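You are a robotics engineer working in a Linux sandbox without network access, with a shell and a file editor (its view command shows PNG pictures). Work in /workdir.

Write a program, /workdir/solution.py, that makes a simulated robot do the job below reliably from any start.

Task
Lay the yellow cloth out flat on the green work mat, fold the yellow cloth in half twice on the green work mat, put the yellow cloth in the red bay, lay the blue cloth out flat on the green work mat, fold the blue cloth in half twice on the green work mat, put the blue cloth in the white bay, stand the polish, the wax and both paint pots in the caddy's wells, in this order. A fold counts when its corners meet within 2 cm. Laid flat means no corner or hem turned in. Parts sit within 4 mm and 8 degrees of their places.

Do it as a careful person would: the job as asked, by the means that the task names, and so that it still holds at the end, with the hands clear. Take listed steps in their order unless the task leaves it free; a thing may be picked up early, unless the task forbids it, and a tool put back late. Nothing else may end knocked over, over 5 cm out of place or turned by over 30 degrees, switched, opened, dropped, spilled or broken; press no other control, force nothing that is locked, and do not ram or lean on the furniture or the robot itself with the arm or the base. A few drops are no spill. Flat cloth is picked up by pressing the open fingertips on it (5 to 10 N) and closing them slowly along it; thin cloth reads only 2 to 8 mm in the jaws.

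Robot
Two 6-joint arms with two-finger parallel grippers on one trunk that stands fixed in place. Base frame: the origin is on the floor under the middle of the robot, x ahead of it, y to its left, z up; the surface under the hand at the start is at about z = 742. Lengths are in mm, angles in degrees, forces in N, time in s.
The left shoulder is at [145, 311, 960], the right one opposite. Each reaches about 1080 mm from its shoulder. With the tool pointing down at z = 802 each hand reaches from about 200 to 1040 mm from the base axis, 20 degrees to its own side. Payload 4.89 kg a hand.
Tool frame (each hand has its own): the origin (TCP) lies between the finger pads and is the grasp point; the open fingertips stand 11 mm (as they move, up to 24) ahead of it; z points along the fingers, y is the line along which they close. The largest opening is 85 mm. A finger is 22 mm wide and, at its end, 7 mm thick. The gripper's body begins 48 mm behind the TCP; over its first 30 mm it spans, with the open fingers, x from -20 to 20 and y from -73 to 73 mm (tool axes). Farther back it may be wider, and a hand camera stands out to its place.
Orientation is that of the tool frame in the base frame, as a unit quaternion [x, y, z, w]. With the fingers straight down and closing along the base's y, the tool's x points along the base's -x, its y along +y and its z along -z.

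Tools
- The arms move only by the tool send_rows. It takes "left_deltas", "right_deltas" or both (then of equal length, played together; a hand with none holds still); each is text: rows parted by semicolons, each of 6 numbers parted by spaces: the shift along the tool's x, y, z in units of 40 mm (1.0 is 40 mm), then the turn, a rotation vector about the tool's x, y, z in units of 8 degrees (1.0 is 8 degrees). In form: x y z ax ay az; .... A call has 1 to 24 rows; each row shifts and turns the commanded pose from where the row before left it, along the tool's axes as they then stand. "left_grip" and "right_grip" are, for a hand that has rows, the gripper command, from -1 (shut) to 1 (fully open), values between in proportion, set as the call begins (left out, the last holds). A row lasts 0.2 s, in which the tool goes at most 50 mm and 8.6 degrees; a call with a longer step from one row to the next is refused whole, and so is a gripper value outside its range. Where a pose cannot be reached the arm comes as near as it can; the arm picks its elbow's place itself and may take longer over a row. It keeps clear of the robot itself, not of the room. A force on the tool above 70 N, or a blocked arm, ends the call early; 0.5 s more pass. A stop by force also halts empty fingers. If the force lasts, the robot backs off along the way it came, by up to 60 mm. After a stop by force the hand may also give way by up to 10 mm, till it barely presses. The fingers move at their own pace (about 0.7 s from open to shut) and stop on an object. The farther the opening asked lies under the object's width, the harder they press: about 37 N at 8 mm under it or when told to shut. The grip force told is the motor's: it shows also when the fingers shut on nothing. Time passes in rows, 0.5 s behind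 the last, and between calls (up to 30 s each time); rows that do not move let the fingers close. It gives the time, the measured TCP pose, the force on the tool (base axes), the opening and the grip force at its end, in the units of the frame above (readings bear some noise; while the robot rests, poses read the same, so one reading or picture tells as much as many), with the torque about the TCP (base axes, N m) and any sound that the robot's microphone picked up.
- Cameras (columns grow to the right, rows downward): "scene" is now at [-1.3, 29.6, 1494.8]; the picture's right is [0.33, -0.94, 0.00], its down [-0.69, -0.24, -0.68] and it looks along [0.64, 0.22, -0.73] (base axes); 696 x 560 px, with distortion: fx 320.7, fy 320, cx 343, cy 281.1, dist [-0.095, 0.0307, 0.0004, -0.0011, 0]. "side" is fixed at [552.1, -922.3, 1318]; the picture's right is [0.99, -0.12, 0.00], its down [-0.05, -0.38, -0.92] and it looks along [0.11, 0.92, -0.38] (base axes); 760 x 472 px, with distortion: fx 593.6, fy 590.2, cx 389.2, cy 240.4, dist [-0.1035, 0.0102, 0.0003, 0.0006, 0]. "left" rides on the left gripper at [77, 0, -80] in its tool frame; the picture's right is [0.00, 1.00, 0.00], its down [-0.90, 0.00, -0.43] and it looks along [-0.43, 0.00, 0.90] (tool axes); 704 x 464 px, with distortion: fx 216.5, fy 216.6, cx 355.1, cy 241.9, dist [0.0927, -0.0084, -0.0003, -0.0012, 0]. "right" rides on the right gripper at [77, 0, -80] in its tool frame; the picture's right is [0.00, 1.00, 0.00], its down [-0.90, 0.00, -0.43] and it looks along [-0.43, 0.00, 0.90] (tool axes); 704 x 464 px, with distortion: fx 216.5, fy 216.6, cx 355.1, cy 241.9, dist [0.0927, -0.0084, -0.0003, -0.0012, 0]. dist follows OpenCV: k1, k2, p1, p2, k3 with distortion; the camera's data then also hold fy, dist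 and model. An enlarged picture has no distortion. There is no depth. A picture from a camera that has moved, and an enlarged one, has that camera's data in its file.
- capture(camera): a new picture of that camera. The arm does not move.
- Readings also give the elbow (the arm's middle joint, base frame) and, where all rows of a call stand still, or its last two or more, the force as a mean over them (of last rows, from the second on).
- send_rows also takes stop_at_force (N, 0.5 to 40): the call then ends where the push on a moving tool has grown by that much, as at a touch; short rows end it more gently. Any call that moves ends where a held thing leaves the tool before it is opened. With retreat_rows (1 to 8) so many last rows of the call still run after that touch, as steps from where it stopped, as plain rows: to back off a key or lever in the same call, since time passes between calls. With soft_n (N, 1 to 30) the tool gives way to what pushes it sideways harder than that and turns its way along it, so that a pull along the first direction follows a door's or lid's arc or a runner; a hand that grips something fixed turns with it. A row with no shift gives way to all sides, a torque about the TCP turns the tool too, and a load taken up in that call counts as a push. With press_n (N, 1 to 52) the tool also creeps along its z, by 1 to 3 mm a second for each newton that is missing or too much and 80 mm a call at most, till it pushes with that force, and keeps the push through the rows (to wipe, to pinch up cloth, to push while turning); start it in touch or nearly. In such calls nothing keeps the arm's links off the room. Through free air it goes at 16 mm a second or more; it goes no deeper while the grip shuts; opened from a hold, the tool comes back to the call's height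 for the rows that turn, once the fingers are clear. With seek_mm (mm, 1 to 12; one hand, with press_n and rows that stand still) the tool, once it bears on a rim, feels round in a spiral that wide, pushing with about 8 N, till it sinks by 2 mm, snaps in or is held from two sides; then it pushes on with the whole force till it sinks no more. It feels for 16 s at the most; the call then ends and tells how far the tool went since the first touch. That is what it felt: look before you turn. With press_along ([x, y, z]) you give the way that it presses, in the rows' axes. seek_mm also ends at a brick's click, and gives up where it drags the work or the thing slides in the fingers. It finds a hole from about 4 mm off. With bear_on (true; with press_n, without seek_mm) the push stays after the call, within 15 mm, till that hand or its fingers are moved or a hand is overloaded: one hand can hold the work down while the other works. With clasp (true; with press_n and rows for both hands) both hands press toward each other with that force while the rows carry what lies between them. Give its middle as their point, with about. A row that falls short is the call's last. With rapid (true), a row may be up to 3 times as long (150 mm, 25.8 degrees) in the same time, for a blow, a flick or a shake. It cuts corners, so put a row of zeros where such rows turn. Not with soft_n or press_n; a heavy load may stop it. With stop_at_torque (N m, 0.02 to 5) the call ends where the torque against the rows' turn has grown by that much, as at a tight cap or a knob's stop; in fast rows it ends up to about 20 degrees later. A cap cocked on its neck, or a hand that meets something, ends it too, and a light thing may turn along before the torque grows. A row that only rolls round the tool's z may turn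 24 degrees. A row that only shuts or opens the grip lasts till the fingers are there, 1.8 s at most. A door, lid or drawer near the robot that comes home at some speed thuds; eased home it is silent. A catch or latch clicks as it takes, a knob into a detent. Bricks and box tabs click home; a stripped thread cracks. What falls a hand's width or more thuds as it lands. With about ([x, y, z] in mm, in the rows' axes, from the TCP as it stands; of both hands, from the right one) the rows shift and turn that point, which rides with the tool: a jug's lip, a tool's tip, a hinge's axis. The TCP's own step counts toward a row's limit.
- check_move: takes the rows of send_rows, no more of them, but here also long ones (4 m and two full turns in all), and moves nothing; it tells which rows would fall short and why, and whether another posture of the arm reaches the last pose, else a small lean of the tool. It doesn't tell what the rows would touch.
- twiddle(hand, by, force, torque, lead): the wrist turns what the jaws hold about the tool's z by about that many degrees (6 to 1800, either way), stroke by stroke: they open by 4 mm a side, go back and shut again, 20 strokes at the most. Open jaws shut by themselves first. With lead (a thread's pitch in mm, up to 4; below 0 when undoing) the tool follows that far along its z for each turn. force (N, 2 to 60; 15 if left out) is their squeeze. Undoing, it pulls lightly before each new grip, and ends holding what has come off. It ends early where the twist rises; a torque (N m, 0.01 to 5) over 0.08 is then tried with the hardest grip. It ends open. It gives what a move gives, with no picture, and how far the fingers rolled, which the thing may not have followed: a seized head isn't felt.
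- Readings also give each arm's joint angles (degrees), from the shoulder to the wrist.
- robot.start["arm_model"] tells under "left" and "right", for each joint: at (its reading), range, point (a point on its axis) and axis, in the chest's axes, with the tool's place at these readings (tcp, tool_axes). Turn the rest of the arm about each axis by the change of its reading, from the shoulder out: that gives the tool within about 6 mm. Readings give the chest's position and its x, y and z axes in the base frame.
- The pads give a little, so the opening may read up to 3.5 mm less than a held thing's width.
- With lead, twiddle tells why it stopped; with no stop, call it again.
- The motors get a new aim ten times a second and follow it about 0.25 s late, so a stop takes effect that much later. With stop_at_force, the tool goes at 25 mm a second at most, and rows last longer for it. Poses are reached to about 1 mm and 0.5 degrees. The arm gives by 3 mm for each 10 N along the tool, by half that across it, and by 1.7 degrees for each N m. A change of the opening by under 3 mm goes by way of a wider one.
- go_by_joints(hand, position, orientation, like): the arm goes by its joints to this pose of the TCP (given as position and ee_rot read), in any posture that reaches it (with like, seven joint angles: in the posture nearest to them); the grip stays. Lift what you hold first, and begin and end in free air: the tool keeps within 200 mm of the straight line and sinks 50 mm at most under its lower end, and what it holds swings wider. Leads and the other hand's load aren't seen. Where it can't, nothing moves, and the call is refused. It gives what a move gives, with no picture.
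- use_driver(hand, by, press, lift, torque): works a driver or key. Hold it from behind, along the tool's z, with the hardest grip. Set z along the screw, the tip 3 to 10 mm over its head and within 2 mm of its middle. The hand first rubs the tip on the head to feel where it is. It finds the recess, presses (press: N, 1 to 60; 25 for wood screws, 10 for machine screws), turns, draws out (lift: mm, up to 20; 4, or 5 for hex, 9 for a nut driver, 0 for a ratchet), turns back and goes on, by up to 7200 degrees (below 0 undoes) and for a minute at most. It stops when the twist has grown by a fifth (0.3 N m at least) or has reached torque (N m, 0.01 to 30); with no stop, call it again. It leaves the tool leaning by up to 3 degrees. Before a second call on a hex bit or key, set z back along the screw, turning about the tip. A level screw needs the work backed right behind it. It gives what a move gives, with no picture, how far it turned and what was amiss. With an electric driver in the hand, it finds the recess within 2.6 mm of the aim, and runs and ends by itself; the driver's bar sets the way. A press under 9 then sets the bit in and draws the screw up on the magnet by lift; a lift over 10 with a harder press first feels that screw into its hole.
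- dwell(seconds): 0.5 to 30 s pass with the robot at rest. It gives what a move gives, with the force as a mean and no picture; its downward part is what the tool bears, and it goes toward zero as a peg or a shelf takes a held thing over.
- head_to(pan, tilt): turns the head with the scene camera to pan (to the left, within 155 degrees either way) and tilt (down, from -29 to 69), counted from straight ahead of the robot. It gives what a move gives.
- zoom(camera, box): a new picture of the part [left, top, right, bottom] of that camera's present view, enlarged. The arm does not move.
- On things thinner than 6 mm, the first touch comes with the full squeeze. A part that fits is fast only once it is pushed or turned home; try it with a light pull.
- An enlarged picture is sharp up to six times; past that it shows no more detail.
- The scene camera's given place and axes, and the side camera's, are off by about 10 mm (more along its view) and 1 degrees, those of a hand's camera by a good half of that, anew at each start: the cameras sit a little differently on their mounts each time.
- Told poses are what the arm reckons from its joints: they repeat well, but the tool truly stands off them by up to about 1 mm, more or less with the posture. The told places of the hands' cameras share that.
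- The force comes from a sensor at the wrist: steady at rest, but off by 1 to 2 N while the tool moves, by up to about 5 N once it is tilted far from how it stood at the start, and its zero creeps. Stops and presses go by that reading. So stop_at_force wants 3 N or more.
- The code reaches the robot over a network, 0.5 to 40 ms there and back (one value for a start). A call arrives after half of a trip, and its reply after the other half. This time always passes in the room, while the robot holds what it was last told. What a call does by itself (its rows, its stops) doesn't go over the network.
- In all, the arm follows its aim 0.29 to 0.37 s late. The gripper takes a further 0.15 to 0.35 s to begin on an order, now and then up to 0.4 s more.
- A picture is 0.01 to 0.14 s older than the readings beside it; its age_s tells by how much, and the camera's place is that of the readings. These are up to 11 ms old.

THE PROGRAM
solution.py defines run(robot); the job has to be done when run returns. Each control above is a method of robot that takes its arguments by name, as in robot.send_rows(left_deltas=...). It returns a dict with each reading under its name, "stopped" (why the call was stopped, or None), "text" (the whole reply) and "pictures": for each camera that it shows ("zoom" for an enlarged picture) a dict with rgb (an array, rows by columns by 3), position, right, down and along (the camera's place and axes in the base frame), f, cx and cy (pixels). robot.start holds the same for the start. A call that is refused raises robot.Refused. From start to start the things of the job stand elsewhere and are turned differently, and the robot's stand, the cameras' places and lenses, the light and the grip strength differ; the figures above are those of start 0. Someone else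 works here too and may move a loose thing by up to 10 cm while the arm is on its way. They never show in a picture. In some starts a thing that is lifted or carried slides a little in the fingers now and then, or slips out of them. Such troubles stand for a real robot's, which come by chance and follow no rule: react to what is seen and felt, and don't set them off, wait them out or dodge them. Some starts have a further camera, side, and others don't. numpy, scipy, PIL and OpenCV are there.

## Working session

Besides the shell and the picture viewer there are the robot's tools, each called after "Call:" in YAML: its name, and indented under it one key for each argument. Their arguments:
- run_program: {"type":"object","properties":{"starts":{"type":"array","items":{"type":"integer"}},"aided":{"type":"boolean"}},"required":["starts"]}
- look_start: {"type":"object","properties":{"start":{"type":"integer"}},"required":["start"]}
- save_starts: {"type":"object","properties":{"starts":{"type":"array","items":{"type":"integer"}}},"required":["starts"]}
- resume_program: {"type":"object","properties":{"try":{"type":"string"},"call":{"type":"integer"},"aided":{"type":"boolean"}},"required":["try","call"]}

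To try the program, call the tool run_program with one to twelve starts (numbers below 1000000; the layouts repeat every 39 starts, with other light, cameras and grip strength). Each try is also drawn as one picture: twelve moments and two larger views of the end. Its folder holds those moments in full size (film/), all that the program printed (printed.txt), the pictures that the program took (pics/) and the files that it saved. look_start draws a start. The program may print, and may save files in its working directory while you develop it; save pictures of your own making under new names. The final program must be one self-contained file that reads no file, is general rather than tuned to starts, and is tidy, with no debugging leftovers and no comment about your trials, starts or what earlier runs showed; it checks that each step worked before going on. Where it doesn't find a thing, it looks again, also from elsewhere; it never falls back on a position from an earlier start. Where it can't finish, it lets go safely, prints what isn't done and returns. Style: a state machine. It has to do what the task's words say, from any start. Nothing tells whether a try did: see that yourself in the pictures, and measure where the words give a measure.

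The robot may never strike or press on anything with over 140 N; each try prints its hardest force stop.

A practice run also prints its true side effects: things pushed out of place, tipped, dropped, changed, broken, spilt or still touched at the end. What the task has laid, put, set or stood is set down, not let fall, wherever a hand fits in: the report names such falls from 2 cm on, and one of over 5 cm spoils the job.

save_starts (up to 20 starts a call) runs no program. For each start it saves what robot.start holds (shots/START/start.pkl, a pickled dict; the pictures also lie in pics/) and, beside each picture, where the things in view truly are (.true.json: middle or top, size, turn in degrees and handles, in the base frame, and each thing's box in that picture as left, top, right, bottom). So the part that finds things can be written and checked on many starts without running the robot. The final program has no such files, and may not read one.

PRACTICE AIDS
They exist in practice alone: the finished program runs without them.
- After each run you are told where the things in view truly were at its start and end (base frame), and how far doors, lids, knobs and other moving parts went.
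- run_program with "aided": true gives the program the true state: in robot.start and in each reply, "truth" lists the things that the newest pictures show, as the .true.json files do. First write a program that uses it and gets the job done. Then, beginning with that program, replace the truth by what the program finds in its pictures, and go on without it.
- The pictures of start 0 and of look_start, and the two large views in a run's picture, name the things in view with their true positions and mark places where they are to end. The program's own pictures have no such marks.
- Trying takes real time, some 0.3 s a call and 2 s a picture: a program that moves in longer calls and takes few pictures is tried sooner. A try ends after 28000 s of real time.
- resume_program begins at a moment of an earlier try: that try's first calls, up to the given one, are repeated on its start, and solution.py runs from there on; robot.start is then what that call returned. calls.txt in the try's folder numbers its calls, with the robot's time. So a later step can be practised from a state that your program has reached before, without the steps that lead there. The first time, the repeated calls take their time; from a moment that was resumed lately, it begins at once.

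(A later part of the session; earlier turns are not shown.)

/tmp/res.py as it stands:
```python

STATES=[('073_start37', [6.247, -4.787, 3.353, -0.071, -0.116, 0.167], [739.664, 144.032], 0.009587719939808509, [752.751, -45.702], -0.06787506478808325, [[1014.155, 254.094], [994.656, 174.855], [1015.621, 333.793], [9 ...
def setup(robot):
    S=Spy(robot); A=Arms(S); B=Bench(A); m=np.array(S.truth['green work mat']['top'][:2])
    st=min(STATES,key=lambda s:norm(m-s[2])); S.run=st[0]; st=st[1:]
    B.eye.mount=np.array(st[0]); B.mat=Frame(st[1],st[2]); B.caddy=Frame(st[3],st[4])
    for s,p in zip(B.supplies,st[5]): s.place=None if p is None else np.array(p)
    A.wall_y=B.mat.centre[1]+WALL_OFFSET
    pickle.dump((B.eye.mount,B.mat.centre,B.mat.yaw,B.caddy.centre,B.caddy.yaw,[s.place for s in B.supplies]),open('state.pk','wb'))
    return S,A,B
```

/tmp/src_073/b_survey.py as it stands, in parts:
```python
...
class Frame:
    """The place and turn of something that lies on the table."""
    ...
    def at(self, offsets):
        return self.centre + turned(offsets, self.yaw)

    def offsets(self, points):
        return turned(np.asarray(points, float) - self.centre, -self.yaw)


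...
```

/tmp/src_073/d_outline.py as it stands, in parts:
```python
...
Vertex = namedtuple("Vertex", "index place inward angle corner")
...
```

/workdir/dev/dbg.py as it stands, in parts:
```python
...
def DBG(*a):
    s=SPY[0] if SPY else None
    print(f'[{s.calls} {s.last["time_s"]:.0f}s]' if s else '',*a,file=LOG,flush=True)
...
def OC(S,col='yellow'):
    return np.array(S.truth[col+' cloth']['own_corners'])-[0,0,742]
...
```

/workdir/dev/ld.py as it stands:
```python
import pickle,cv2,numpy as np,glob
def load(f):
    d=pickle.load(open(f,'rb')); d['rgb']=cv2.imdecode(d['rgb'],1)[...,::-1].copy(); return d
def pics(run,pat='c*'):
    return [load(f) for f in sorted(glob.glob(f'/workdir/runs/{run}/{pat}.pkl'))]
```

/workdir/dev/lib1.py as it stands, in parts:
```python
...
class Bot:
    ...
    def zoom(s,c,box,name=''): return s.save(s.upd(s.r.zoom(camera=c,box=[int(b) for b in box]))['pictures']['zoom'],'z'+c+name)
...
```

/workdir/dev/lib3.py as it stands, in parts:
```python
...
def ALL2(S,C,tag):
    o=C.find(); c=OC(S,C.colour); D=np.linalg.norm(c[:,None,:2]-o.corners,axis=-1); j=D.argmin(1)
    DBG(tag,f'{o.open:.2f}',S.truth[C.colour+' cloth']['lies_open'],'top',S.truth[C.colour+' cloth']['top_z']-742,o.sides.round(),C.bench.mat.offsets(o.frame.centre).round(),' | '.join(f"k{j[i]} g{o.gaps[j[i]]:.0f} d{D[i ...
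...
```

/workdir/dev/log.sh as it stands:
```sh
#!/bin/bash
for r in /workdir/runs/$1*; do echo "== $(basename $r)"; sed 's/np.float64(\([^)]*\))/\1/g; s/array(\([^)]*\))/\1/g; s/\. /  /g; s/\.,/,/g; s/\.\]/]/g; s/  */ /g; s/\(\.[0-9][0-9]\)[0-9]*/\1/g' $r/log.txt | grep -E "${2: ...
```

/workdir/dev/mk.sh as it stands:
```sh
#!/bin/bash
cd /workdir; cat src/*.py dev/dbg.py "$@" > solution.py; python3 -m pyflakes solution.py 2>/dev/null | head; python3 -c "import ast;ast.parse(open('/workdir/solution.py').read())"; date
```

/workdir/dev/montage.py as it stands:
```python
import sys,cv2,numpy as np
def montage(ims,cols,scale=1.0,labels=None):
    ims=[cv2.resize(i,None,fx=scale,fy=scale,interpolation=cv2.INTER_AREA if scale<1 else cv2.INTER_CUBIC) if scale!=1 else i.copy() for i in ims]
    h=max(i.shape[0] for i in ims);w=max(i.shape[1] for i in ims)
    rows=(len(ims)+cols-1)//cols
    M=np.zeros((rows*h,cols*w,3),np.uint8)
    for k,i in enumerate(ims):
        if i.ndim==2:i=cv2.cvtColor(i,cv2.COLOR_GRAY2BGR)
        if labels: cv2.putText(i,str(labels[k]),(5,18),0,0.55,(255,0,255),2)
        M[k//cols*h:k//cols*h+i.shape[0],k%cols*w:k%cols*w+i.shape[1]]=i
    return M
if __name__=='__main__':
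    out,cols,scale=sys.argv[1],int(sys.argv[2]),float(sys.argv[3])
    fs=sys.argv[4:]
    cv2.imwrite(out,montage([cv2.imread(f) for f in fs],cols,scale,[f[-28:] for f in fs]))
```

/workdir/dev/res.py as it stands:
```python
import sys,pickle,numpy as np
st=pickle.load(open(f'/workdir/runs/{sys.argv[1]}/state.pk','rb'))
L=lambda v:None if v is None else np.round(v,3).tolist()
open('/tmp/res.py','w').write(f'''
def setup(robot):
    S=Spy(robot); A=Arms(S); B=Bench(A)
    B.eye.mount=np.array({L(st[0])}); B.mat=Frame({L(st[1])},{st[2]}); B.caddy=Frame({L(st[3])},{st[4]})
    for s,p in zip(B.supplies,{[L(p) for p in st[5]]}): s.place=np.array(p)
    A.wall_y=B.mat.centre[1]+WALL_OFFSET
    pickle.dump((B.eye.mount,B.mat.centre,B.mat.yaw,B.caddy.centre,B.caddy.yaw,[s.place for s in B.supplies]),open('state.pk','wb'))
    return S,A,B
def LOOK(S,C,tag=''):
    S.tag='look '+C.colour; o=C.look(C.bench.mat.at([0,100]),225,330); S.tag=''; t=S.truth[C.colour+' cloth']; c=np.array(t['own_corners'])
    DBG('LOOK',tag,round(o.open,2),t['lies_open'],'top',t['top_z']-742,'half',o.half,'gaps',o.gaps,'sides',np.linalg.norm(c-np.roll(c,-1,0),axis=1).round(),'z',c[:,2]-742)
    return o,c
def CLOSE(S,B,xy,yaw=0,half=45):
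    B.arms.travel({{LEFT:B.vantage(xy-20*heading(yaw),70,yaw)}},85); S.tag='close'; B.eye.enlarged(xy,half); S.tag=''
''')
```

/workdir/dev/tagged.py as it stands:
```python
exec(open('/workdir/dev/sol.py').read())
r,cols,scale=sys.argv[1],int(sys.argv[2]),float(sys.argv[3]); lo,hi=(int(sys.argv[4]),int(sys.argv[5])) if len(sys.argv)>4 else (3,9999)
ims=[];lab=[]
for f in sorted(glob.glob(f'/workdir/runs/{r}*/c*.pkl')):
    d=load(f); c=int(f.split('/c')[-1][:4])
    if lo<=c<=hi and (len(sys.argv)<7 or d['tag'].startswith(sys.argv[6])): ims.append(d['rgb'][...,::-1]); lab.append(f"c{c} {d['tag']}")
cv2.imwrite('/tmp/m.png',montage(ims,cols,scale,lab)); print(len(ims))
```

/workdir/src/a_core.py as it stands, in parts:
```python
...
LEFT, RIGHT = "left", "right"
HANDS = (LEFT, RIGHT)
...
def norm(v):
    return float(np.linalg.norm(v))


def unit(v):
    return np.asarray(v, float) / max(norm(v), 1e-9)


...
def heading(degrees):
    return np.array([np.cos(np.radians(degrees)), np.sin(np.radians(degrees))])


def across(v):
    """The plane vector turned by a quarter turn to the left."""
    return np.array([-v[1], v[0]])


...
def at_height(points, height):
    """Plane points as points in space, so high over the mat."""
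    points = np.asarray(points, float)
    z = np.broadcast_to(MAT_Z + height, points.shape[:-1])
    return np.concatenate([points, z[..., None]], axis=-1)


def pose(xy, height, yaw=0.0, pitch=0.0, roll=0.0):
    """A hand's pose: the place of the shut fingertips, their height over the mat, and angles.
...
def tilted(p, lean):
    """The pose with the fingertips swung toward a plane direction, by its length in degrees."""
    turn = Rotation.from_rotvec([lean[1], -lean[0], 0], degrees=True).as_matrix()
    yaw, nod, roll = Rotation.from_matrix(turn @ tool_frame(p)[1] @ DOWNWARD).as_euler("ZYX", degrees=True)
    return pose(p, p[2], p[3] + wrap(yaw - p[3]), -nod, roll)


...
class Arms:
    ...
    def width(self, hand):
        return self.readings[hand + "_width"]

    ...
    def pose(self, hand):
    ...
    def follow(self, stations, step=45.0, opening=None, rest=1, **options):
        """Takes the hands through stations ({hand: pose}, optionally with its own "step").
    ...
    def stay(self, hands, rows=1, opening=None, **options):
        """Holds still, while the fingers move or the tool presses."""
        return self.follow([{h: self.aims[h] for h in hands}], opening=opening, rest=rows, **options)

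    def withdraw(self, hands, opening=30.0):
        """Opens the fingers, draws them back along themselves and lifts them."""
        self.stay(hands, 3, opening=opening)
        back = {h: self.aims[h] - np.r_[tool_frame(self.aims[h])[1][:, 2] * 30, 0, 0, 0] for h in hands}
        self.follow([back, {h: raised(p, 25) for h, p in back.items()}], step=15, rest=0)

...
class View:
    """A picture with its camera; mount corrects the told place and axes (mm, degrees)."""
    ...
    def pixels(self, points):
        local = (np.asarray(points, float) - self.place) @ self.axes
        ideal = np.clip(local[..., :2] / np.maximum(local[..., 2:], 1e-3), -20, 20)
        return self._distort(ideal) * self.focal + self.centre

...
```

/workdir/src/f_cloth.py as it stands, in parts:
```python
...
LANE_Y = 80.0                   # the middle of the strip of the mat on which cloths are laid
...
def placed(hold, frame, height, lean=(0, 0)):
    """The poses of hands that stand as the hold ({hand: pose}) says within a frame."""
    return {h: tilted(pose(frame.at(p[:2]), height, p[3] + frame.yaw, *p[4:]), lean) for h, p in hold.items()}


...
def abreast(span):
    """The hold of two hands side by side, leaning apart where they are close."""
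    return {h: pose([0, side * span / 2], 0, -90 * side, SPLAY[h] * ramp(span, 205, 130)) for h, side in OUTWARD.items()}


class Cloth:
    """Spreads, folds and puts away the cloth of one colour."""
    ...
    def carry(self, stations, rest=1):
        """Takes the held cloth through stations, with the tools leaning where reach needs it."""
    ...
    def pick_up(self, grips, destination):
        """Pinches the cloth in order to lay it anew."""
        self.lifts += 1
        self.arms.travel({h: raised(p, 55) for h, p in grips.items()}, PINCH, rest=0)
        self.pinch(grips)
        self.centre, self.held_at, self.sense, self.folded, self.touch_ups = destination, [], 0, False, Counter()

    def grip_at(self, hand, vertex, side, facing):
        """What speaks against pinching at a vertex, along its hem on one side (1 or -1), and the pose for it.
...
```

View /tmp/m.png

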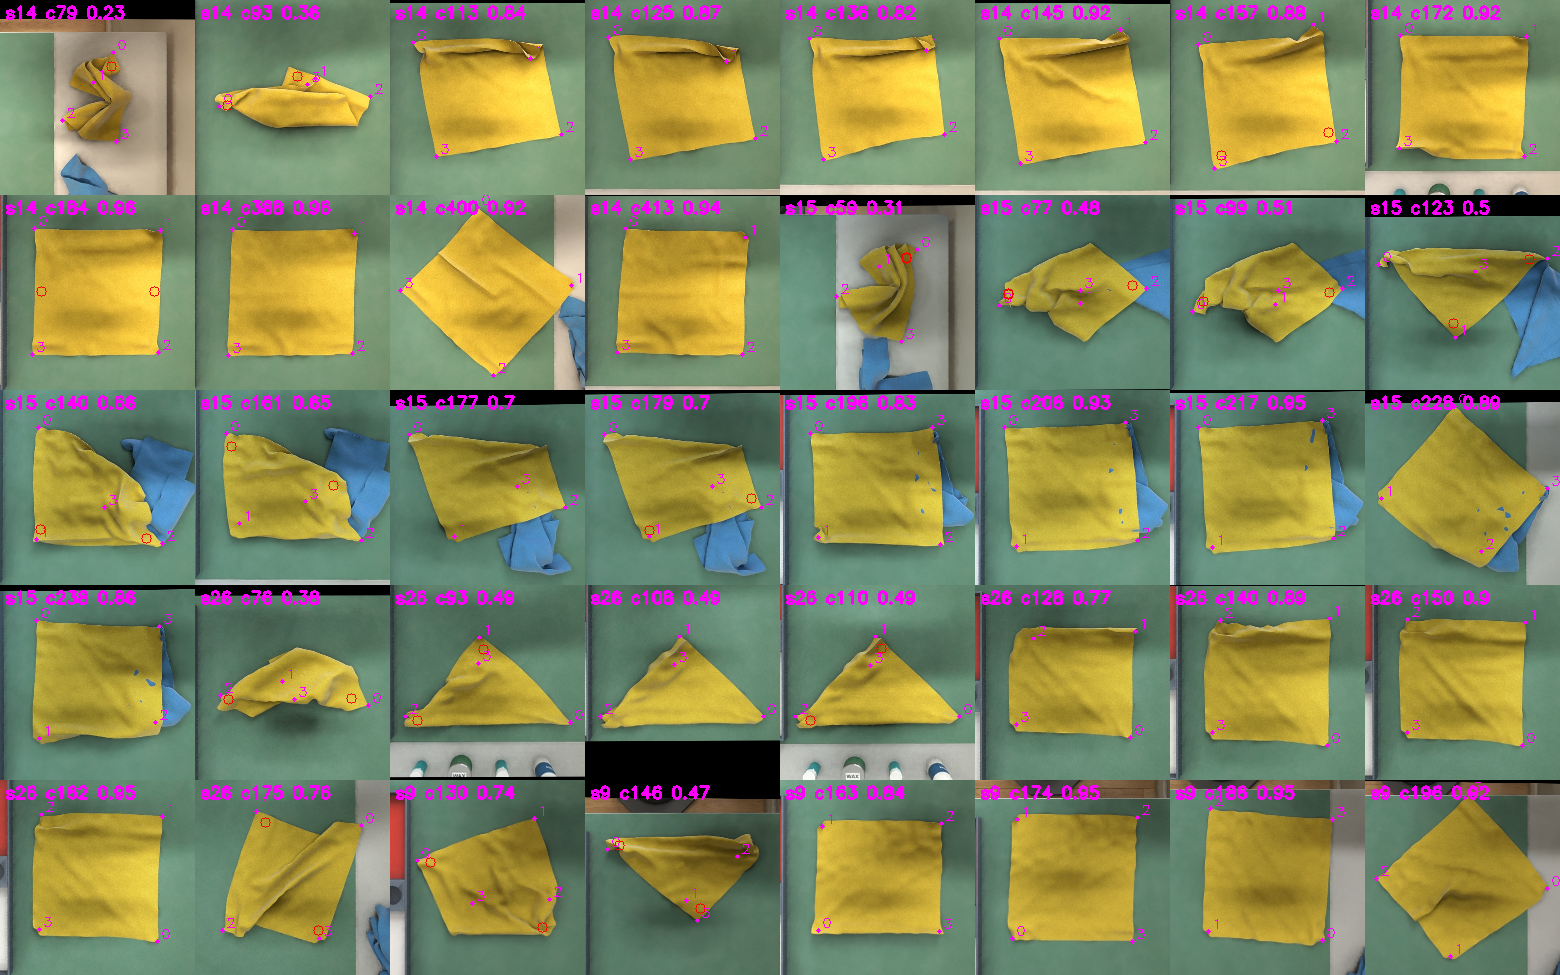

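```bash
cd /workdir && cat dev/squares.py; cat > /tmp/sq.py <<'E'
exec(open('/workdir/dev/sol.py').read())
import re
for r in sorted(glob.glob('/workdir/runs/'+sys.argv[1]+'*')):
    st=pickle.load(open(r+'/state.pk','rb')); K=Frame(st[3],st[4])
    for l in open(r+'/log.txt'):
        m=re.match(r'\[(\d+) .*?(strip|check_square|check_bay|> fold_once)',l)
        if not m: continue
        c=int(m[1]); f=f'{r}/c{c:04d}_zoom.pkl'
        if not os.path.exists(f): continue
        d=pickle.load(open(f,'rb')); col=d['tag'].split()[1]; k=np.array(d['truth'][col+' cloth']['own_corners'])
        o=np.c_[K.offsets(k[:,:2]),k[:,2]-742]
        if 'once' in m[2]:
            z=o[:,:2]-o[:,:2].mean(0); order=[np.argmax(z@s) for s in ([1,1],[-1,1],[-1,-1],[1,-1])]; print(r[-7:],c,col[0],'FL NL NR FR = k',*order); continue
        o=o[order]
        if m[2]=='strip': print('     strip NL-FL',(o[1]-o[0]).round().astype(int),'NR-FR',(o[2]-o[3]).round().astype(int),end='')
        else: print('  |',m[2][6:8],*[(x-[*o[0,:2],0]).round().astype(int) for x in o],end='')
        sys.stdout.flush()
        if m[2]=='check_bay' or '> trail' in l: print()
E
python3 /tmp/sq.py 080 | sed 's/  */ /g'; python3 dev/squares.py 080 6 1.3
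```

```text
exec(open('/workdir/dev/sol.py').read())
import re
ims=[];lab=[]
for r in [r for p in sys.argv[1].split(',') for r in ([p] if os.path.isdir('/workdir/runs/'+p) else runs(p))]:
    st=pickle.load(open(f'/workdir/runs/{r}/state.pk','rb')); K=Frame(st[3],st[4])
    for l in open(f'/workdir/runs/{r}/log.txt'):
        if re.search('check_square >|check_bay >',l):
            c=int(l[1:].split()[0]); d=load(f'/workdir/runs/{r}/c{c:04d}_zoom.pkl'); col='blue' if 'blue' in d['tag'] else 'yellow'; t=d['truth'].get(col+' cloth'); v=View(d,st[0]); im=np.ascontiguousarray(d['rgb'][...,::-1])
            if t:
                C=np.array(t['own_corners']); print(r,c,np.c_[K.offsets(C[:,:2]),C[:,2]-742].round().astype(int).tolist())
                for i,p in enumerate(v.pixels(C)): cv2.circle(im,tuple(p.astype(int).tolist()),3,(255,0,255),1)
            ims.append(im); lab.append(f"{r[4:]} c{c}")
cv2.imwrite('/tmp/m.png',montage(ims,int(sys.argv[2]),float(sys.argv[3]),lab))
start11 213 y FL NL NR FR = k 1 2 3 0
 strip NL-FL [ 4 2 -17] NR-FR [-6 1 -1] | sq [0 0 5] [-2 0 1] [0 8 6] [ 1 12 3] | ba [ 0 0 10] [-3 1 5] [-2 0 12] [-4 7 9]
start11 347 b FL NL NR FR = k 0 1 2 3
 strip NL-FL [-9 1 0] NR-FR [ 1 1 -3] | sq [0 0 1] [-7 2 1] [ 0 13 1] [-3 16 1] | ba [0 0 6] [-4 1 5] [2 0 7] [-2 3 6]
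start14 184 y FL NL NR FR = k 2 1 0 3
 strip NL-FL [-25 -5 -3] NR-FR [-19 8 -4] | sq [0 0 1] [-21 -9 1] [ 5 12 9] [ 6 25 4]
start26 316 y FL NL NR FR = k 3 0 1 2
 strip NL-FL [ 0 10 -14] NR-FR [ 5 -7 -18]start27 134 y FL NL NR FR = k 1 0 3 2
 strip NL-FL [-6 6 0] NR-FR [-5 14 -4] | sq [0 0 1] [-7 9 1] [-2 5 2] [-2 23 1] | ba [0 0 5] [-4 6 5] [-5 2 9] [-12 20 19]
start27 283 y FL NL NR FR = k 2 1 0 3
 strip NL-FL [-10 7 2] NR-FR [ 7 4 -2] | sq [0 0 2] [-6 11 1] [ 1 11 2] [-5 20 5]
start27 423 y FL NL NR FR = k 2 1 0 3
 strip NL-FL [-12 5 -4] NR-FR [-2 2 1] | sq [0 0 7] [-4 4 5] [-7 17 10] [-6 22 11] | ba [0 0 9] [-3 2 8] [-4 5 13] [-10 15 15]
start33 153 y FL NL NR FR = k 0 3 2 1
 strip NL-FL [-16 -7 -2] NR-FR [ 9 -6 -3] | sq [0 0 3] [-20 -9 0] [-9 8 9] [-20 5 1] | ba [0 0 9] [-7 3 5] [-4 -3 16] [-21 1 8]
start35 138 y FL NL NR FR = k 0 1 2 3
 strip NL-FL [-7 -5 -3] NR-FR [ 1 -4 0] | sq [0 0 1] [-4 -6 1] [5 9 7] [5 8 6] | ba [0 0 6] [-3 -2 5] [ 4 -2 13] [ 3 -1 12]
start35 289 b FL NL NR FR = k 1 2 3 0
 strip NL-FL [ 4 12 -12] NR-FR [-2 -1 -8] | sq [0 0 2] [0 7 1] [ 8 10 2] [ 8 19 1] | ba [0 0 6] [0 5 5] [6 2 6] [ 3 19 5]
start37 139 y FL NL NR FR = k 0 1 2 3
 strip NL-FL [ -4 -10 0] NR-FR [-31 4 -13] | sq [0 0 1] [-6 -8 1] [-14 -1 9] [-11 18 1]
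start37 239 y FL NL NR FR = k 3 0 1 2
 strip NL-FL [-9 14 -8] NR-FR [ 0 15 -6] | sq [0 0 1] [-4 15 1] [ 5 19 5] [ 1 33 2]
_start4 172 y FL NL NR FR = k 3 0 1 2
 strip NL-FL [ -2 13 -14] NR-FR [-2 8 -8] | sq [0 0 2] [-3 11 1] [ 8 14 6] [ 6 27 2]
_start4 331 y FL NL NR FR = k 0 1 2 3
 strip NL-FL [-1 -3 -2] NR-FR [ -3 -2 -13] | sq [0 0 3] [-2 -4 1] [-1 0 18] [-2 6 5] | ba [0 0 7] [-1 -1 5] [ 2 -6 21] [-1 1 10]
_start4 453 b FL NL NR FR = k 2 3 0 1
 strip NL-FL [-7 8 -1] NR-FR [24 15 -4] | sq [0 0 1] [-5 9 1] [ 7 -2 1] [-17 17 1]
_start9 267 y FL NL NR FR = k 1 0 3 2
 strip NL-FL [ 1 7 -12] NR-FR [ 0 5 -2] | sq [0 0 4] [-3 5 1] [ 5 11 9] [-3 23 9]
_start9 426 y FL NL NR FR = k 2 1 0 3
 strip NL-FL [-26 -8 0] NR-FR [-2 7 -5] | sq [0 0 1] [-24 -11 0] [-3 -1 5] [-7 11 3] | ba [0 0 5] [-10 0 5] [-1 -6 9] [-6 4 9]
080_start4 208 [[73, 308, 1], [84, 311, 6], [82, 324, 2], [76, 297, 2]]
080_start4 365 [[76, 304, 3], [74, 300, 1], [75, 304, 18], [74, 310, 5]]
080_start4 380 [[-55, 64, 7], [-56, 63, 5], [-53, 58, 21], [-56, 65, 10]]
080_start4 488 [[86, 297, 1], [62, 316, 1], [79, 299, 1], [74, 308, 1]]
080_start9 303 [[75, 305, 1], [78, 300, 4], [75, 323, 9], [83, 311, 9]]
080_start9 463 [[73, 307, 5], [52, 297, 0], [76, 308, 1], [69, 319, 3]]
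080_start9 478 [[-52, 53, 9], [-61, 59, 5], [-51, 59, 5], [-57, 63, 9]]
080_start11 248 [[78, 313, 3], [77, 301, 5], [75, 301, 1], [77, 309, 6]]
080_start11 264 [[-58, 65, 9], [-54, 58, 10], [-57, 59, 5], [-56, 58, 12]]
080_start11 381 [[78, 304, 1], [71, 306, 1], [78, 317, 1], [75, 320, 1]]
080_start11 397 [[178, 63, 6], [174, 64, 5], [180, 63, 7], [176, 66, 6]]
080_start14 218 [[123, 318, 9], [97, 297, 1], [118, 306, 1], [124, 331, 4]]
080_start27 170 [[109, 310, 1], [116, 301, 1], [114, 324, 1], [114, 306, 2]]
080_start27 186 [[-60, 67, 5], [-56, 61, 5], [-68, 81, 19], [-61, 63, 9]]
080_start27 318 [[121, 308, 2], [114, 308, 1], [120, 297, 2], [115, 317, 5]]
080_start27 459 [[113, 314, 10], [116, 301, 5], [120, 297, 7], [114, 319, 11]]
080_start27 474 [[-66, 64, 13], [-65, 61, 8], [-62, 59, 9], [-72, 74, 15]]
080_start33 187 [[78, 306, 3], [58, 311, 1], [69, 314, 9], [58, 297, 0]]
080_start33 202 [[-46, 56, 9], [-67, 57, 8], [-50, 53, 16], [-53, 59, 5]]
080_start35 171 [[78, 307, 1], [74, 301, 1], [83, 316, 7], [83, 315, 6]]
080_start35 186 [[-54, 63, 6], [-57, 61, 5], [-50, 61, 13], [-51, 62, 12]]
080_start35 324 [[79, 322, 1], [71, 303, 2], [71, 310, 1], [79, 313, 2]]
080_start35 340 [[175, 78, 5], [172, 59, 6], [172, 64, 5], [178, 61, 6]]
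080_start37 176 [[76, 305, 1], [70, 297, 1], [62, 304, 9], [65, 323, 1]]
080_start37 275 [[70, 306, 1], [79, 310, 5], [75, 324, 2], [74, 291, 1]]
```

View /tmp/m.png

```text
read_image /tmp/m.png failed: ret.returncode=1, ret.stderr=b'convert: the picture is 5490x2995 pixels; each side may be at most 4096\n'
```

```bash
cd /workdir && grep -l rapid dev/*.py; for f in $(grep -l rapid dev/*.py); do echo "# $f"; cat $f | cut -c1-220; done | head -90; cat dev/lib3.py dev/res2.py | cut -c1-250; nproc
```

```text
def CS(S,ideal,tag,col='yellow'):
    c=OC(S,col); D=np.linalg.norm(c[:,:2]-ideal,axis=1); i=D.argmin(); DBG('   ',tag,'d',round(D[i],1),'z',c[i,2],(c[i,:2]-ideal).round())
def PEEK(S,A,k,inward,tag):
    yaw=wrap(bearing(inward)+90+20,180)-20
    A.move(LEFT,raised(A.aims[LEFT],25),pose(k+15*inward-35*heading(yaw),35,yaw),step=20); TIPS(S,tag,LEFT,(275,215,435,335)); CS(S,k,tag)
def ALL(S,C,tag):
    o=C.look(C.bench.mat.at([-20,90]),225,330); c=OC(S,C.colour); D=np.linalg.norm(c[:,None,:2]-o.corners,axis=-1); j=D.argmin(1)
    DBG(tag,f'{o.open:.2f}',' | '.join(f"k{j[i]} g{o.gaps[j[i]]:.0f} d{D[i,j[i]]:.0f} z{c[i,2]:.0f}" for i in range(4))); return o
def ALL2(S,C,tag):
    o=C.find(); c=OC(S,C.colour); D=np.linalg.norm(c[:,None,:2]-o.corners,axis=-1); j=D.argmin(1)
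    DBG(tag,f'{o.open:.2f}',S.truth[C.colour+' cloth']['lies_open'],'top',S.truth[C.colour+' cloth']['top_z']-742,o.sides.round(),C.bench.mat.offsets(o.frame.centre).round(),' | '.join(f"k{j[i]} g{o.gaps[j[i]]:.0f} d{D[i,j[i]]:.0f} z{c[i,2]:.0f}" for
def AROUND(S,B,at,tag,yaws=(-90,0,90)):
    A=B.arms
    for y,d,h,p in [(0,-60,45,0)]+[(y,55,25,33) for y in yaws]:
        q=pose(at-d*heading(y),h,y,p)
        if A.reaches(LEFT,q):
            A.travel({LEFT:q,RIGHT:B.aside()},85); S.tag='t '+tag
            v=B.eye.whole(); u=v.pixels(at_height(at,5)); r=40*216/norm(v.place-at_height(at,5))
            S.zoom(camera=LEFT,box=[int(x) for x in (u[0]-r,u[1]-.7*r,u[0]+r,u[1]+.7*r)]); S.tag=''
import sys,pickle,numpy as np
# res2.py run ... : setup() picks the saved state whose mat is nearest to the true one
L=lambda v:None if v is None else np.round(v,3).tolist()
S=[]
for r in sys.argv[1:]:
    st=pickle.load(open(f'/workdir/runs/{r}/state.pk','rb')); S.append((r,L(st[0]),L(st[1]),st[2],L(st[3]),st[4],[L(p) for p in st[5]]))
open('/tmp/res.py','w').write(f'''
STATES={S}
def setup(robot):
    S=Spy(robot); A=Arms(S); B=Bench(A); m=np.array(S.truth['green work mat']['top'][:2])
    st=min(STATES,key=lambda s:norm(m-s[2])); S.run=st[0]; st=st[1:]
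    B.eye.mount=np.array(st[0]); B.mat=Frame(st[1],st[2]); B.caddy=Frame(st[3],st[4])
    for s,p in zip(B.supplies,st[5]): s.place=None if p is None else np.array(p)
    A.wall_y=B.mat.centre[1]+WALL_OFFSET
    pickle.dump((B.eye.mount,B.mat.centre,B.mat.yaw,B.caddy.centre,B.caddy.yaw,[s.place for s in B.supplies]),open('state.pk','wb'))
    return S,A,B
''')
2
```

```bash
cd /workdir && cat dev/e45.py | head -20; cat > dev/lib5.py <<'E'
def HANG(S,C,tag):
    A=C.arms; m=np.mean([A.pose(h)[:3] for h in HANDS],0)
    if 'scene' not in S.__dict__: S.scene=View(S.capture(camera='scene')['pictures']['scene'])
    u=S.scene.pixels(at_height(m[:2],m[2]-150)); S.tag='t '+tag; S.zoom(camera='scene',box=[int(x) for x in (u[0]-70,u[1]-55,u[0]+70,u[1]+55)]); S.tag=''
    c=OC(S,C.colour)-m; DBG(tag,[A.width(h) for h in HANDS],*c.round().astype(int))
def GRIPS(C,sense):
    o=C.outline; ks=(2,1) if sense>0 else (3,0); G={}
    for h,k,f in zip(HANDS,ks,(-90,90)):
        v=Vertex(0,o.corners[k],unit(o.corners.mean(0)-o.corners[k]),90,1)
        G[h]=C.grip_at(h,v,np.copysign(1,across(v.inward)@heading(f)),f)[1]
    return G
def LIFT(C,G,x,h=290):
    span=norm(G[LEFT][:2]-G[RIGHT][:2])-4; mat=C.bench.mat; f=Frame(mat.at([x,LANE_Y]),mat.yaw); mid=(G[LEFT][:2]+G[RIGHT][:2])/2
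    C.pick_up(G,mat.at([0,LANE_Y]))
    C.carry([placed(abreast(span),Frame(mid+s*(f.centre-mid),mat.yaw),z)|{'step':28} for s,z in ((0,40),(.3,160),(1,h))],rest=3)
    return span,f
def SHAKE(C,span,f,pts,h=290):
    t=C.arms.readings['time_s']
    C.arms.follow([placed(abreast(span),Frame(f.at([a,0]),f.yaw),h+b) for a,b in pts],step=150,rapid=True,rest=0); DBG('   rows',len(pts),'took',round(C.arms.readings['time_s']-t,2))
E
cat > dev/e46.py <<'E'
def run(robot):
    S,A,B=setup(robot); C=Cloth(B,'yellow'); C.centre=B.mat.at([0,80]); ALL2(S,C,'before')
    span,f=LIFT(C,GRIPS(C,-1),60); HANG(S,C,'hang')
    SHAKE(C,span,f,[(100,0)]); 
    for i in range(3): HANG(S,C,'swing %.2f'%S.last['time_s'])
    SHAKE(C,span,f,[(50,0),(0,0),(0,0)]); A.stay(HANDS,8); HANG(S,C,'rest')
    for a in (35,72):
        SHAKE(C,span,f,[(a,0),(-a,0)]*4+[(0,0)]); HANG(S,C,'just'); A.stay(HANDS,8); HANG(S,C,'shake%d'%a)
    SHAKE(C,span,f,[(0,120),(0,0)]*3); A.stay(HANDS,5); HANG(S,C,'vertical')
    SHAKE(C,span,f,[(80,0),(0,0),(-80,0),(0,0)]*2); HANG(S,C,'just'); A.stay(HANDS,12); HANG(S,C,'swings')
    A.follow([placed(abreast(span),Frame(f.at([120,0]),f.yaw),250)],step=15,rest=8); HANG(S,C,'ready')
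    SHAKE(C,span,f,[(120-a,z) for a,z in ((105,250),(195,160),(260,75),(295,30),(305,18))],0); HANG(S,C,'laid')
    A.withdraw(HANDS); ALL2(S,C,'after')
E
python3 dev/res2.py 073_start12 080_start21 080_start37; dev/mk.sh /tmp/res.py dev/lib3.py dev/lib5.py dev/e46.py
```

```text
SLOW=True
def run(robot):
    S,A,B=setup(robot); C=Cloth(B,'yellow'); C.centre=np.array(S.truth['yellow cloth']['centre'][:2]); K=B.caddy
    o=ALL2(S,C,'start')
    for i in range(3):
        g=C.brink(); DBG('off',g.offsets(o.frame.centre),o.frame.yaw-g.yaw)
        if norm(g.offsets(o.frame.centre))<14 and abs(o.frame.yaw-g.yaw)<15: break
        C.glide(g); o=ALL2(S,C,'glided')
    C.turn_out(); o=ALL2(S,C,'scraped')
    C.glide(C.home()); o=ALL2(S,C,'home'); DBG(o.frame.yaw)
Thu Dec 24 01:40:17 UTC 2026
```

Call:
resume_program:
  try: "073_start12"
  call: 143
  aided: true

```text
start 12: the program crashed; ended at 296 s after 16 calls; force stops 0; side effects: pk yellow cloth is still touched; picture: runs/081_start12/film.png
truly, at the start (base frame, mm): yellow cloth middle [425.0, 711.0, 754.0], its own corners [[379.0, 789.0, 741.0], [395.0, 702.0, 741.0], [444.0, 616.0, 741.0], [548.0, 722.0, 744.0]], 32% lying open; green work mat top [490.0, 295.0, 742.0], turned -90.0 degrees; red bay top [389.0, 103.0, 746.0], turned -90.0 degrees; blue cloth middle [694.0, 679.0, 755.0], its own corners [[597.0, 716.0, 749.0], [680.0, 655.0, 741.0], [820.0, 611.0, 741.0], [679.0, 782.0, 745.0]], 38% lying open; white bay top [617.0, 103.0, 746.0], turned -90.0 degrees; polish bottle middle [427.0, 443.0, 786.0], turned 62.0 degrees; wax tin middle [425.0, 355.0, 760.0], turned 136.0 degrees; paint pot middle [649.0, 417.0, 762.0], turned -49.0 degrees; paint pot middle [522.0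, 295.0, 762.0], turned -166.0 degrees; polishing caddy middle [503.0, 103.0, 752.0], turned -90.0 degrees; instruction sheet middle [385.0, -150.0, 750.0], its own corners [[273.0, -87.0, 750.0], [288.0, -235.0, 750.0], [497.0, -213.0, 750.0], [482.0, -66.0, 750.0]], 100% lying open
truly, at the end (base frame, mm): yellow cloth middle [626.0, 373.0, 938.0], its own corners [[595.0, 252.0, 816.0], [683.0, 477.0, 834.0], [644.0, 500.0, 1019.0], [578.0, 252.0, 1018.0]], 15% lying open; green work mat top [490.0, 295.0, 742.0], turned -90.0 degrees; red bay top [389.0, 103.0, 746.0], turned -90.0 degrees; blue cloth middle [694.0, 679.0, 755.0], its own corners [[597.0, 716.0, 749.0], [680.0, 655.0, 741.0], [820.0, 611.0, 741.0], [679.0, 782.0, 745.0]], 38% lying open; white bay top [617.0, 103.0, 746.0], turned -90.0 degrees; polish bottle middle [765.0, 485.0, 784.0], turned 63.0 degrees; wax tin middle [765.0, 244.0, 758.0], turned 135.0 degrees; paint pot middle [766.0, 404.0, 760.0], turned -49.0 degrees; paint pot middle [766.0, 325.0, 760.0], turned -166.0 degrees; polishing caddy middle [503.0, 103.0, 752.0], turned -90.0 degrees
truly, parts that move: parts scale tare button slides from 0 (shut) to 2 (open) mm: -0 at the start, -0 to -0 on the way, -0 at the end
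Traceback (most recent call last):
  File "solution.py", line 1752, in run
    SHAKE(C,span,f,[(100,0)]);
    ~~~~~^^^^^^^^^^^^^^^^^^^^
  File "solution.py", line 1748, in SHAKE
    C.arms.follow([placed(abreast(span),Frame(f.at([a,0]),f.yaw),h+b) for a,b in pts],step=150,rapid=True,rest=0); DBG('   rows',len(pts),'took',round(C.arms.readings['time_s']-t,2))
    ~~~~~~~~~~~~~^^^^^^^^^^^^^^^^^^^^^^^^^^^^^^^^^^^^^^^^^^^^^^^^^^^^^^^^^^^^^^^^^^^^^^^^^^^^^^^^^^^^^^^^^^^^^^^^
  File "solution.py", line 209, in follow
    raise (Slipped if "left the tool" in why else Setback)(why)
<run_path>.Setback: an arm fell short of its aim
```

```bash
cd /workdir; dev/log.sh 081; python3 dev/tagged.py 081_start12 5 0.42 0 999
```

```text
== 081_start12
[3 270s] before 1.03 0.97 top 7.0 [253 259 255 258] [42 79] k1 g0 d3 z5 | k2 g17 d30 z1 | k3 g0 d1 z1 | k0 g4 d4 z1
[12 291s] shut ('l', 269, 0, 2.1, 7.25, 2.4) ('r', 662, 0, 1.3, 6.21, 2.4)
[15 295s] hang [2.4, 2.4] [ -7 -122 -218] [ -14 119 -199] [ -6 128 -12] [ -10 -123 -11]
[16 296s] TEXT ['right hand out of reach, approached as far as the arm can: row 1 (row 1: joint 3 at its end (1 is at the shoulder); short by 68.0 mm and 0.0 degrees)']
[16 296s] SHORT right [650.2 260.8 290 90 -0 0 ] [-69.2 -0.7 -0.5 -0.2 0.4 -0.2]
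5
```

View /tmp/m.png

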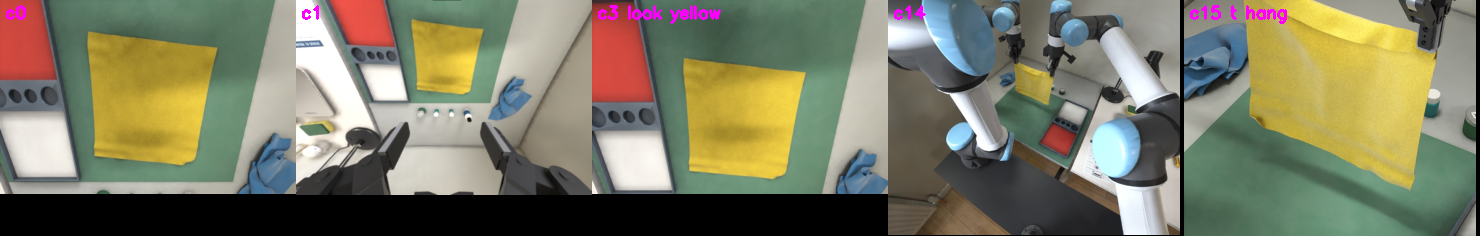

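```bash
cd /workdir && python3 - <<'E'
s=open('dev/lib5.py').read()
s=s.replace("C.arms.follow([placed(abreast(span),Frame(f.at([a,0]),f.yaw),h+b) for a,b in pts],step=150","C.arms.follow([{k:tilted(p,[0,0 if k==LEFT else 16]) for k,p in placed(abreast(span),Frame(f.at([a,0]),f.yaw),h+b).items()} for a,b in pts],step=step")
s=s.replace("pts,h=290):","pts,h=290,step=150):")
open('dev/lib5.py','w').write(s)
E
cat > dev/e46.py <<'E'
def run(robot):
    S,A,B=setup(robot); C=Cloth(B,'yellow'); C.centre=B.mat.at([0,80]); ALL2(S,C,'before')
    span,f=LIFT(C,GRIPS(C,-1),20); SHAKE(C,span,f,[(0,0)],step=20); A.stay(HANDS,4); HANG(S,C,'hang')
    SHAKE(C,span,f,[(100,0)]); 
    for i in range(2): HANG(S,C,'swing %.2f'%S.last['time_s'])
    for i in range(3): S.dwell(seconds=0.6); HANG(S,C,'swing %.2f'%S.last['time_s'])
    SHAKE(C,span,f,[(50,0),(0,0),(0,0)]); A.stay(HANDS,8); HANG(S,C,'rest')
    for a in (35,72):
        SHAKE(C,span,f,[(a,0),(-a,0)]*4+[(0,0)]); HANG(S,C,'just'); A.stay(HANDS,8); HANG(S,C,'shake%d'%a)
    SHAKE(C,span,f,[(0,100),(0,-30)]*3+[(0,0)]); A.stay(HANDS,5); HANG(S,C,'vertical')
    SHAKE(C,span,f,[(80,0),(0,0),(-80,0),(0,0)]*2); HANG(S,C,'just'); A.stay(HANDS,12); HANG(S,C,'swings')
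    SHAKE(C,span,f,[(160,0)],250,15); A.stay(HANDS,8); HANG(S,C,'ready')
    SHAKE(C,span,f,[(160-a,z) for a,z in ((105,250),(195,160),(260,75),(295,30),(305,18))],0); HANG(S,C,'laid')
    A.withdraw(HANDS); ALL2(S,C,'after')
E
dev/mk.sh /tmp/res.py dev/lib3.py dev/lib5.py dev/e46.py
```

```text
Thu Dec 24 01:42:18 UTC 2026
```

Call:
resume_program:
  try: "073_start12"
  call: 143
  aided: true

```text
start 12: the program ran to its end; ended at 349 s after 54 calls; force stops 0; side effects: none; picture: runs/082_start12/film.png
truly, at the start (base frame, mm): yellow cloth middle [425.0, 711.0, 754.0], its own corners [[379.0, 789.0, 741.0], [395.0, 702.0, 741.0], [444.0, 616.0, 741.0], [548.0, 722.0, 744.0]], 32% lying open; green work mat top [490.0, 295.0, 742.0], turned -90.0 degrees; red bay top [389.0, 103.0, 746.0], turned -90.0 degrees; blue cloth middle [694.0, 679.0, 755.0], its own corners [[597.0, 716.0, 749.0], [680.0, 655.0, 741.0], [820.0, 611.0, 741.0], [679.0, 782.0, 745.0]], 38% lying open; white bay top [617.0, 103.0, 746.0], turned -90.0 degrees; polish bottle middle [427.0, 443.0, 786.0], turned 62.0 degrees; wax tin middle [425.0, 355.0, 760.0], turned 136.0 degrees; paint pot middle [649.0, 417.0, 762.0], turned -49.0 degrees; paint pot middle [522.0, 295.0, 762.0], turned -166.0 degrees; polishing caddy middle [503.0, 103.0, 752.0], turned -90.0 degrees; instruction sheet middle [385.0, -150.0, 750.0], its own corners [[273.0, -87.0, 750.0], [288.0, -235.0, 750.0], [497.0, -213.0, 750.0], [482.0, -66.0, 750.0]], 100% lying open
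truly, at the end (base frame, mm): yellow cloth middle [456.0, 376.0, 745.0], its own corners [[578.0, 248.0, 748.0], [562.0, 492.0, 743.0], [357.0, 504.0, 743.0], [346.0, 254.0, 743.0]], 89% lying open; green work mat top [490.0, 295.0, 742.0], turned -90.0 degrees; red bay top [389.0, 103.0, 746.0], turned -90.0 degrees; blue cloth middle [694.0, 679.0, 755.0], its own corners [[597.0, 716.0, 749.0], [680.0, 655.0, 741.0], [820.0, 611.0, 741.0], [679.0, 782.0, 745.0]], 38% lying open; white bay top [617.0, 103.0, 746.0], turned -90.0 degrees; polish bottle middle [765.0, 485.0, 784.0], turned 63.0 degrees; wax tin middle [765.0, 244.0, 758.0], turned 135.0 degrees; paint pot middle [766.0, 404.0, 760.0], turned -49.0 degrees; paint pot middle [766.0, 325.0, 760.0], turned -166.0 degrees; instruction sheet middle [385.0, -150.0, 750.0], its own corners [[273.0, -87.0, 750.0], [288.0, -235.0, 750.0], [497.0, -213.0, 750.0], [482.0, -66.0, 750.0]], 100% lying open; parts scale tare button middle [579.0, -305.0, 769.0], slid to -0.0 (shut 0.0, open 2.0); polishing caddy middle [503.0, 103.0, 752.0], turned -90.0 degrees; parts scale middle [665.0, -250.0, 759.0], turned -90.0 degrees; art brush middle [650.0, -392.0, 755.0], turned -1.0 degrees; art brush middle [665.0, -420.0, 755.0], turned 2.0 degrees
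truly, parts that move: parts scale tare button slides from 0 (shut) to 2 (open) mm: -0 at the start, -0 to -0 on the way, -0 at the end
```

```bash
cd /workdir; dev/log.sh 082; python3 dev/tagged.py 082_start12 6 0.36 15 999
```

```text
== 082_start12
[3 271s] before 1.03 0.97 top 7.0 [253 259 255 258] [42 79] k1 g0 d3 z5 | k2 g17 d30 z1 | k3 g0 d1 z1 | k0 g5 d4 z1
[13 292s] shut ('l', 269, 0, 2.0, 7.54, 2.4) ('r', 662, 0, 1.5, 6.6, 2.0)
[15 297s] rows 1 took 1.0
[18 299s] hang [2.4, 2.0] [ 2 -125 -214] [ -16 116 -199] [ -7 128 -11] [ -11 -120 -12]
[19 300s] rows 1 took 1.8
[20 300s] swing 300.40 [2.4, 2.0] [ 30 -125 -210] [ 6 116 -201] [ -6 128 -13] [ -11 -119 -11]
[21 300s] swing 300.40 [2.4, 2.0] [ 34 -125 -209] [ 11 115 -201] [ -6 128 -13] [ -11 -119 -11]
[23 302s] swing 301.60 [2.4, 2.0] [ 5 -128 -212] [ -9 115 -201] [ -6 128 -13] [ -11 -119 -11]
[25 303s] swing 302.80 [2.4, 2.0] [ -3 -127 -212] [ -18 114 -200] [ -6 128 -13] [ -11 -119 -11]
[27 304s] swing 303.90 [2.4, 2.0] [ 0 -127 -212] [ -16 114 -200] [ -6 128 -13] [ -11 -119 -11]
[28 306s] rows 3 took 5.6
[30 309s] rest [2.4, 2.0] [ 0 -125 -213] [ -16 117 -198] [ -7 128 -10] [ -11 -120 -12]
[31 312s] rows 9 took 3.3
[32 312s] just [2.4, 2.0] [ 4 -126 -213] [ -21 115 -200] [ -7 128 -12] [ -10 -119 -12]
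[34 316s] shake35 [2.4, 2.0] [ 5 -127 -213] [ -15 115 -199] [ -7 128 -11] [ -9 -120 -12]
[35 319s] rows 9 took 3.5
[36 319s] just [2.4, 2.0] [ -13 -129 -213] [ -28 113 -198] [ -8 127 -10] [ -10 -119 -12]
[38 322s] shake72 [2.4, 2.0] [ 3 -128 -213] [ -13 115 -199] [ -7 128 -10] [ -10 -119 -12]
[39 325s] rows 7 took 2.9
[41 328s] vertical [2.4, 2.0] [ 3 -127 -214] [ -15 115 -200] [ -8 128 -10] [ -10 -119 -13]
[42 331s] rows 8 took 3.2
[43 331s] just [2.4, 2.0] [ -20 -126 -212] [ -47 114 -194] [ -8 128 -10] [ -10 -118 -11]
[45 335s] swings [2.4, 2.0] [ 1 -128 -214] [ -17 115 -199] [ -8 128 -10] [ -10 -118 -12]
[46 338s] rows 1 took 3.1
[48 340s] ready [2.4, 2.0] [ -2 -128 -214] [ -13 115 -200] [ -7 128 -10] [ -9 -118 -12]
[49 342s] rows 5 took 1.8
[50 342s] laid [2.4, 2.0] [ 214 -127 -13] [198 117 -18] [ -8 128 -9] [ -9 -118 -13]
[54 348s] after 0.93 0.89 top 26.0 [233 263 226 258] [-23 81] k1 g2 d3 z6 | k2 g15 d27 z1 | k3 g0 d1 z1 | k0 g6 d7 z1
18
```

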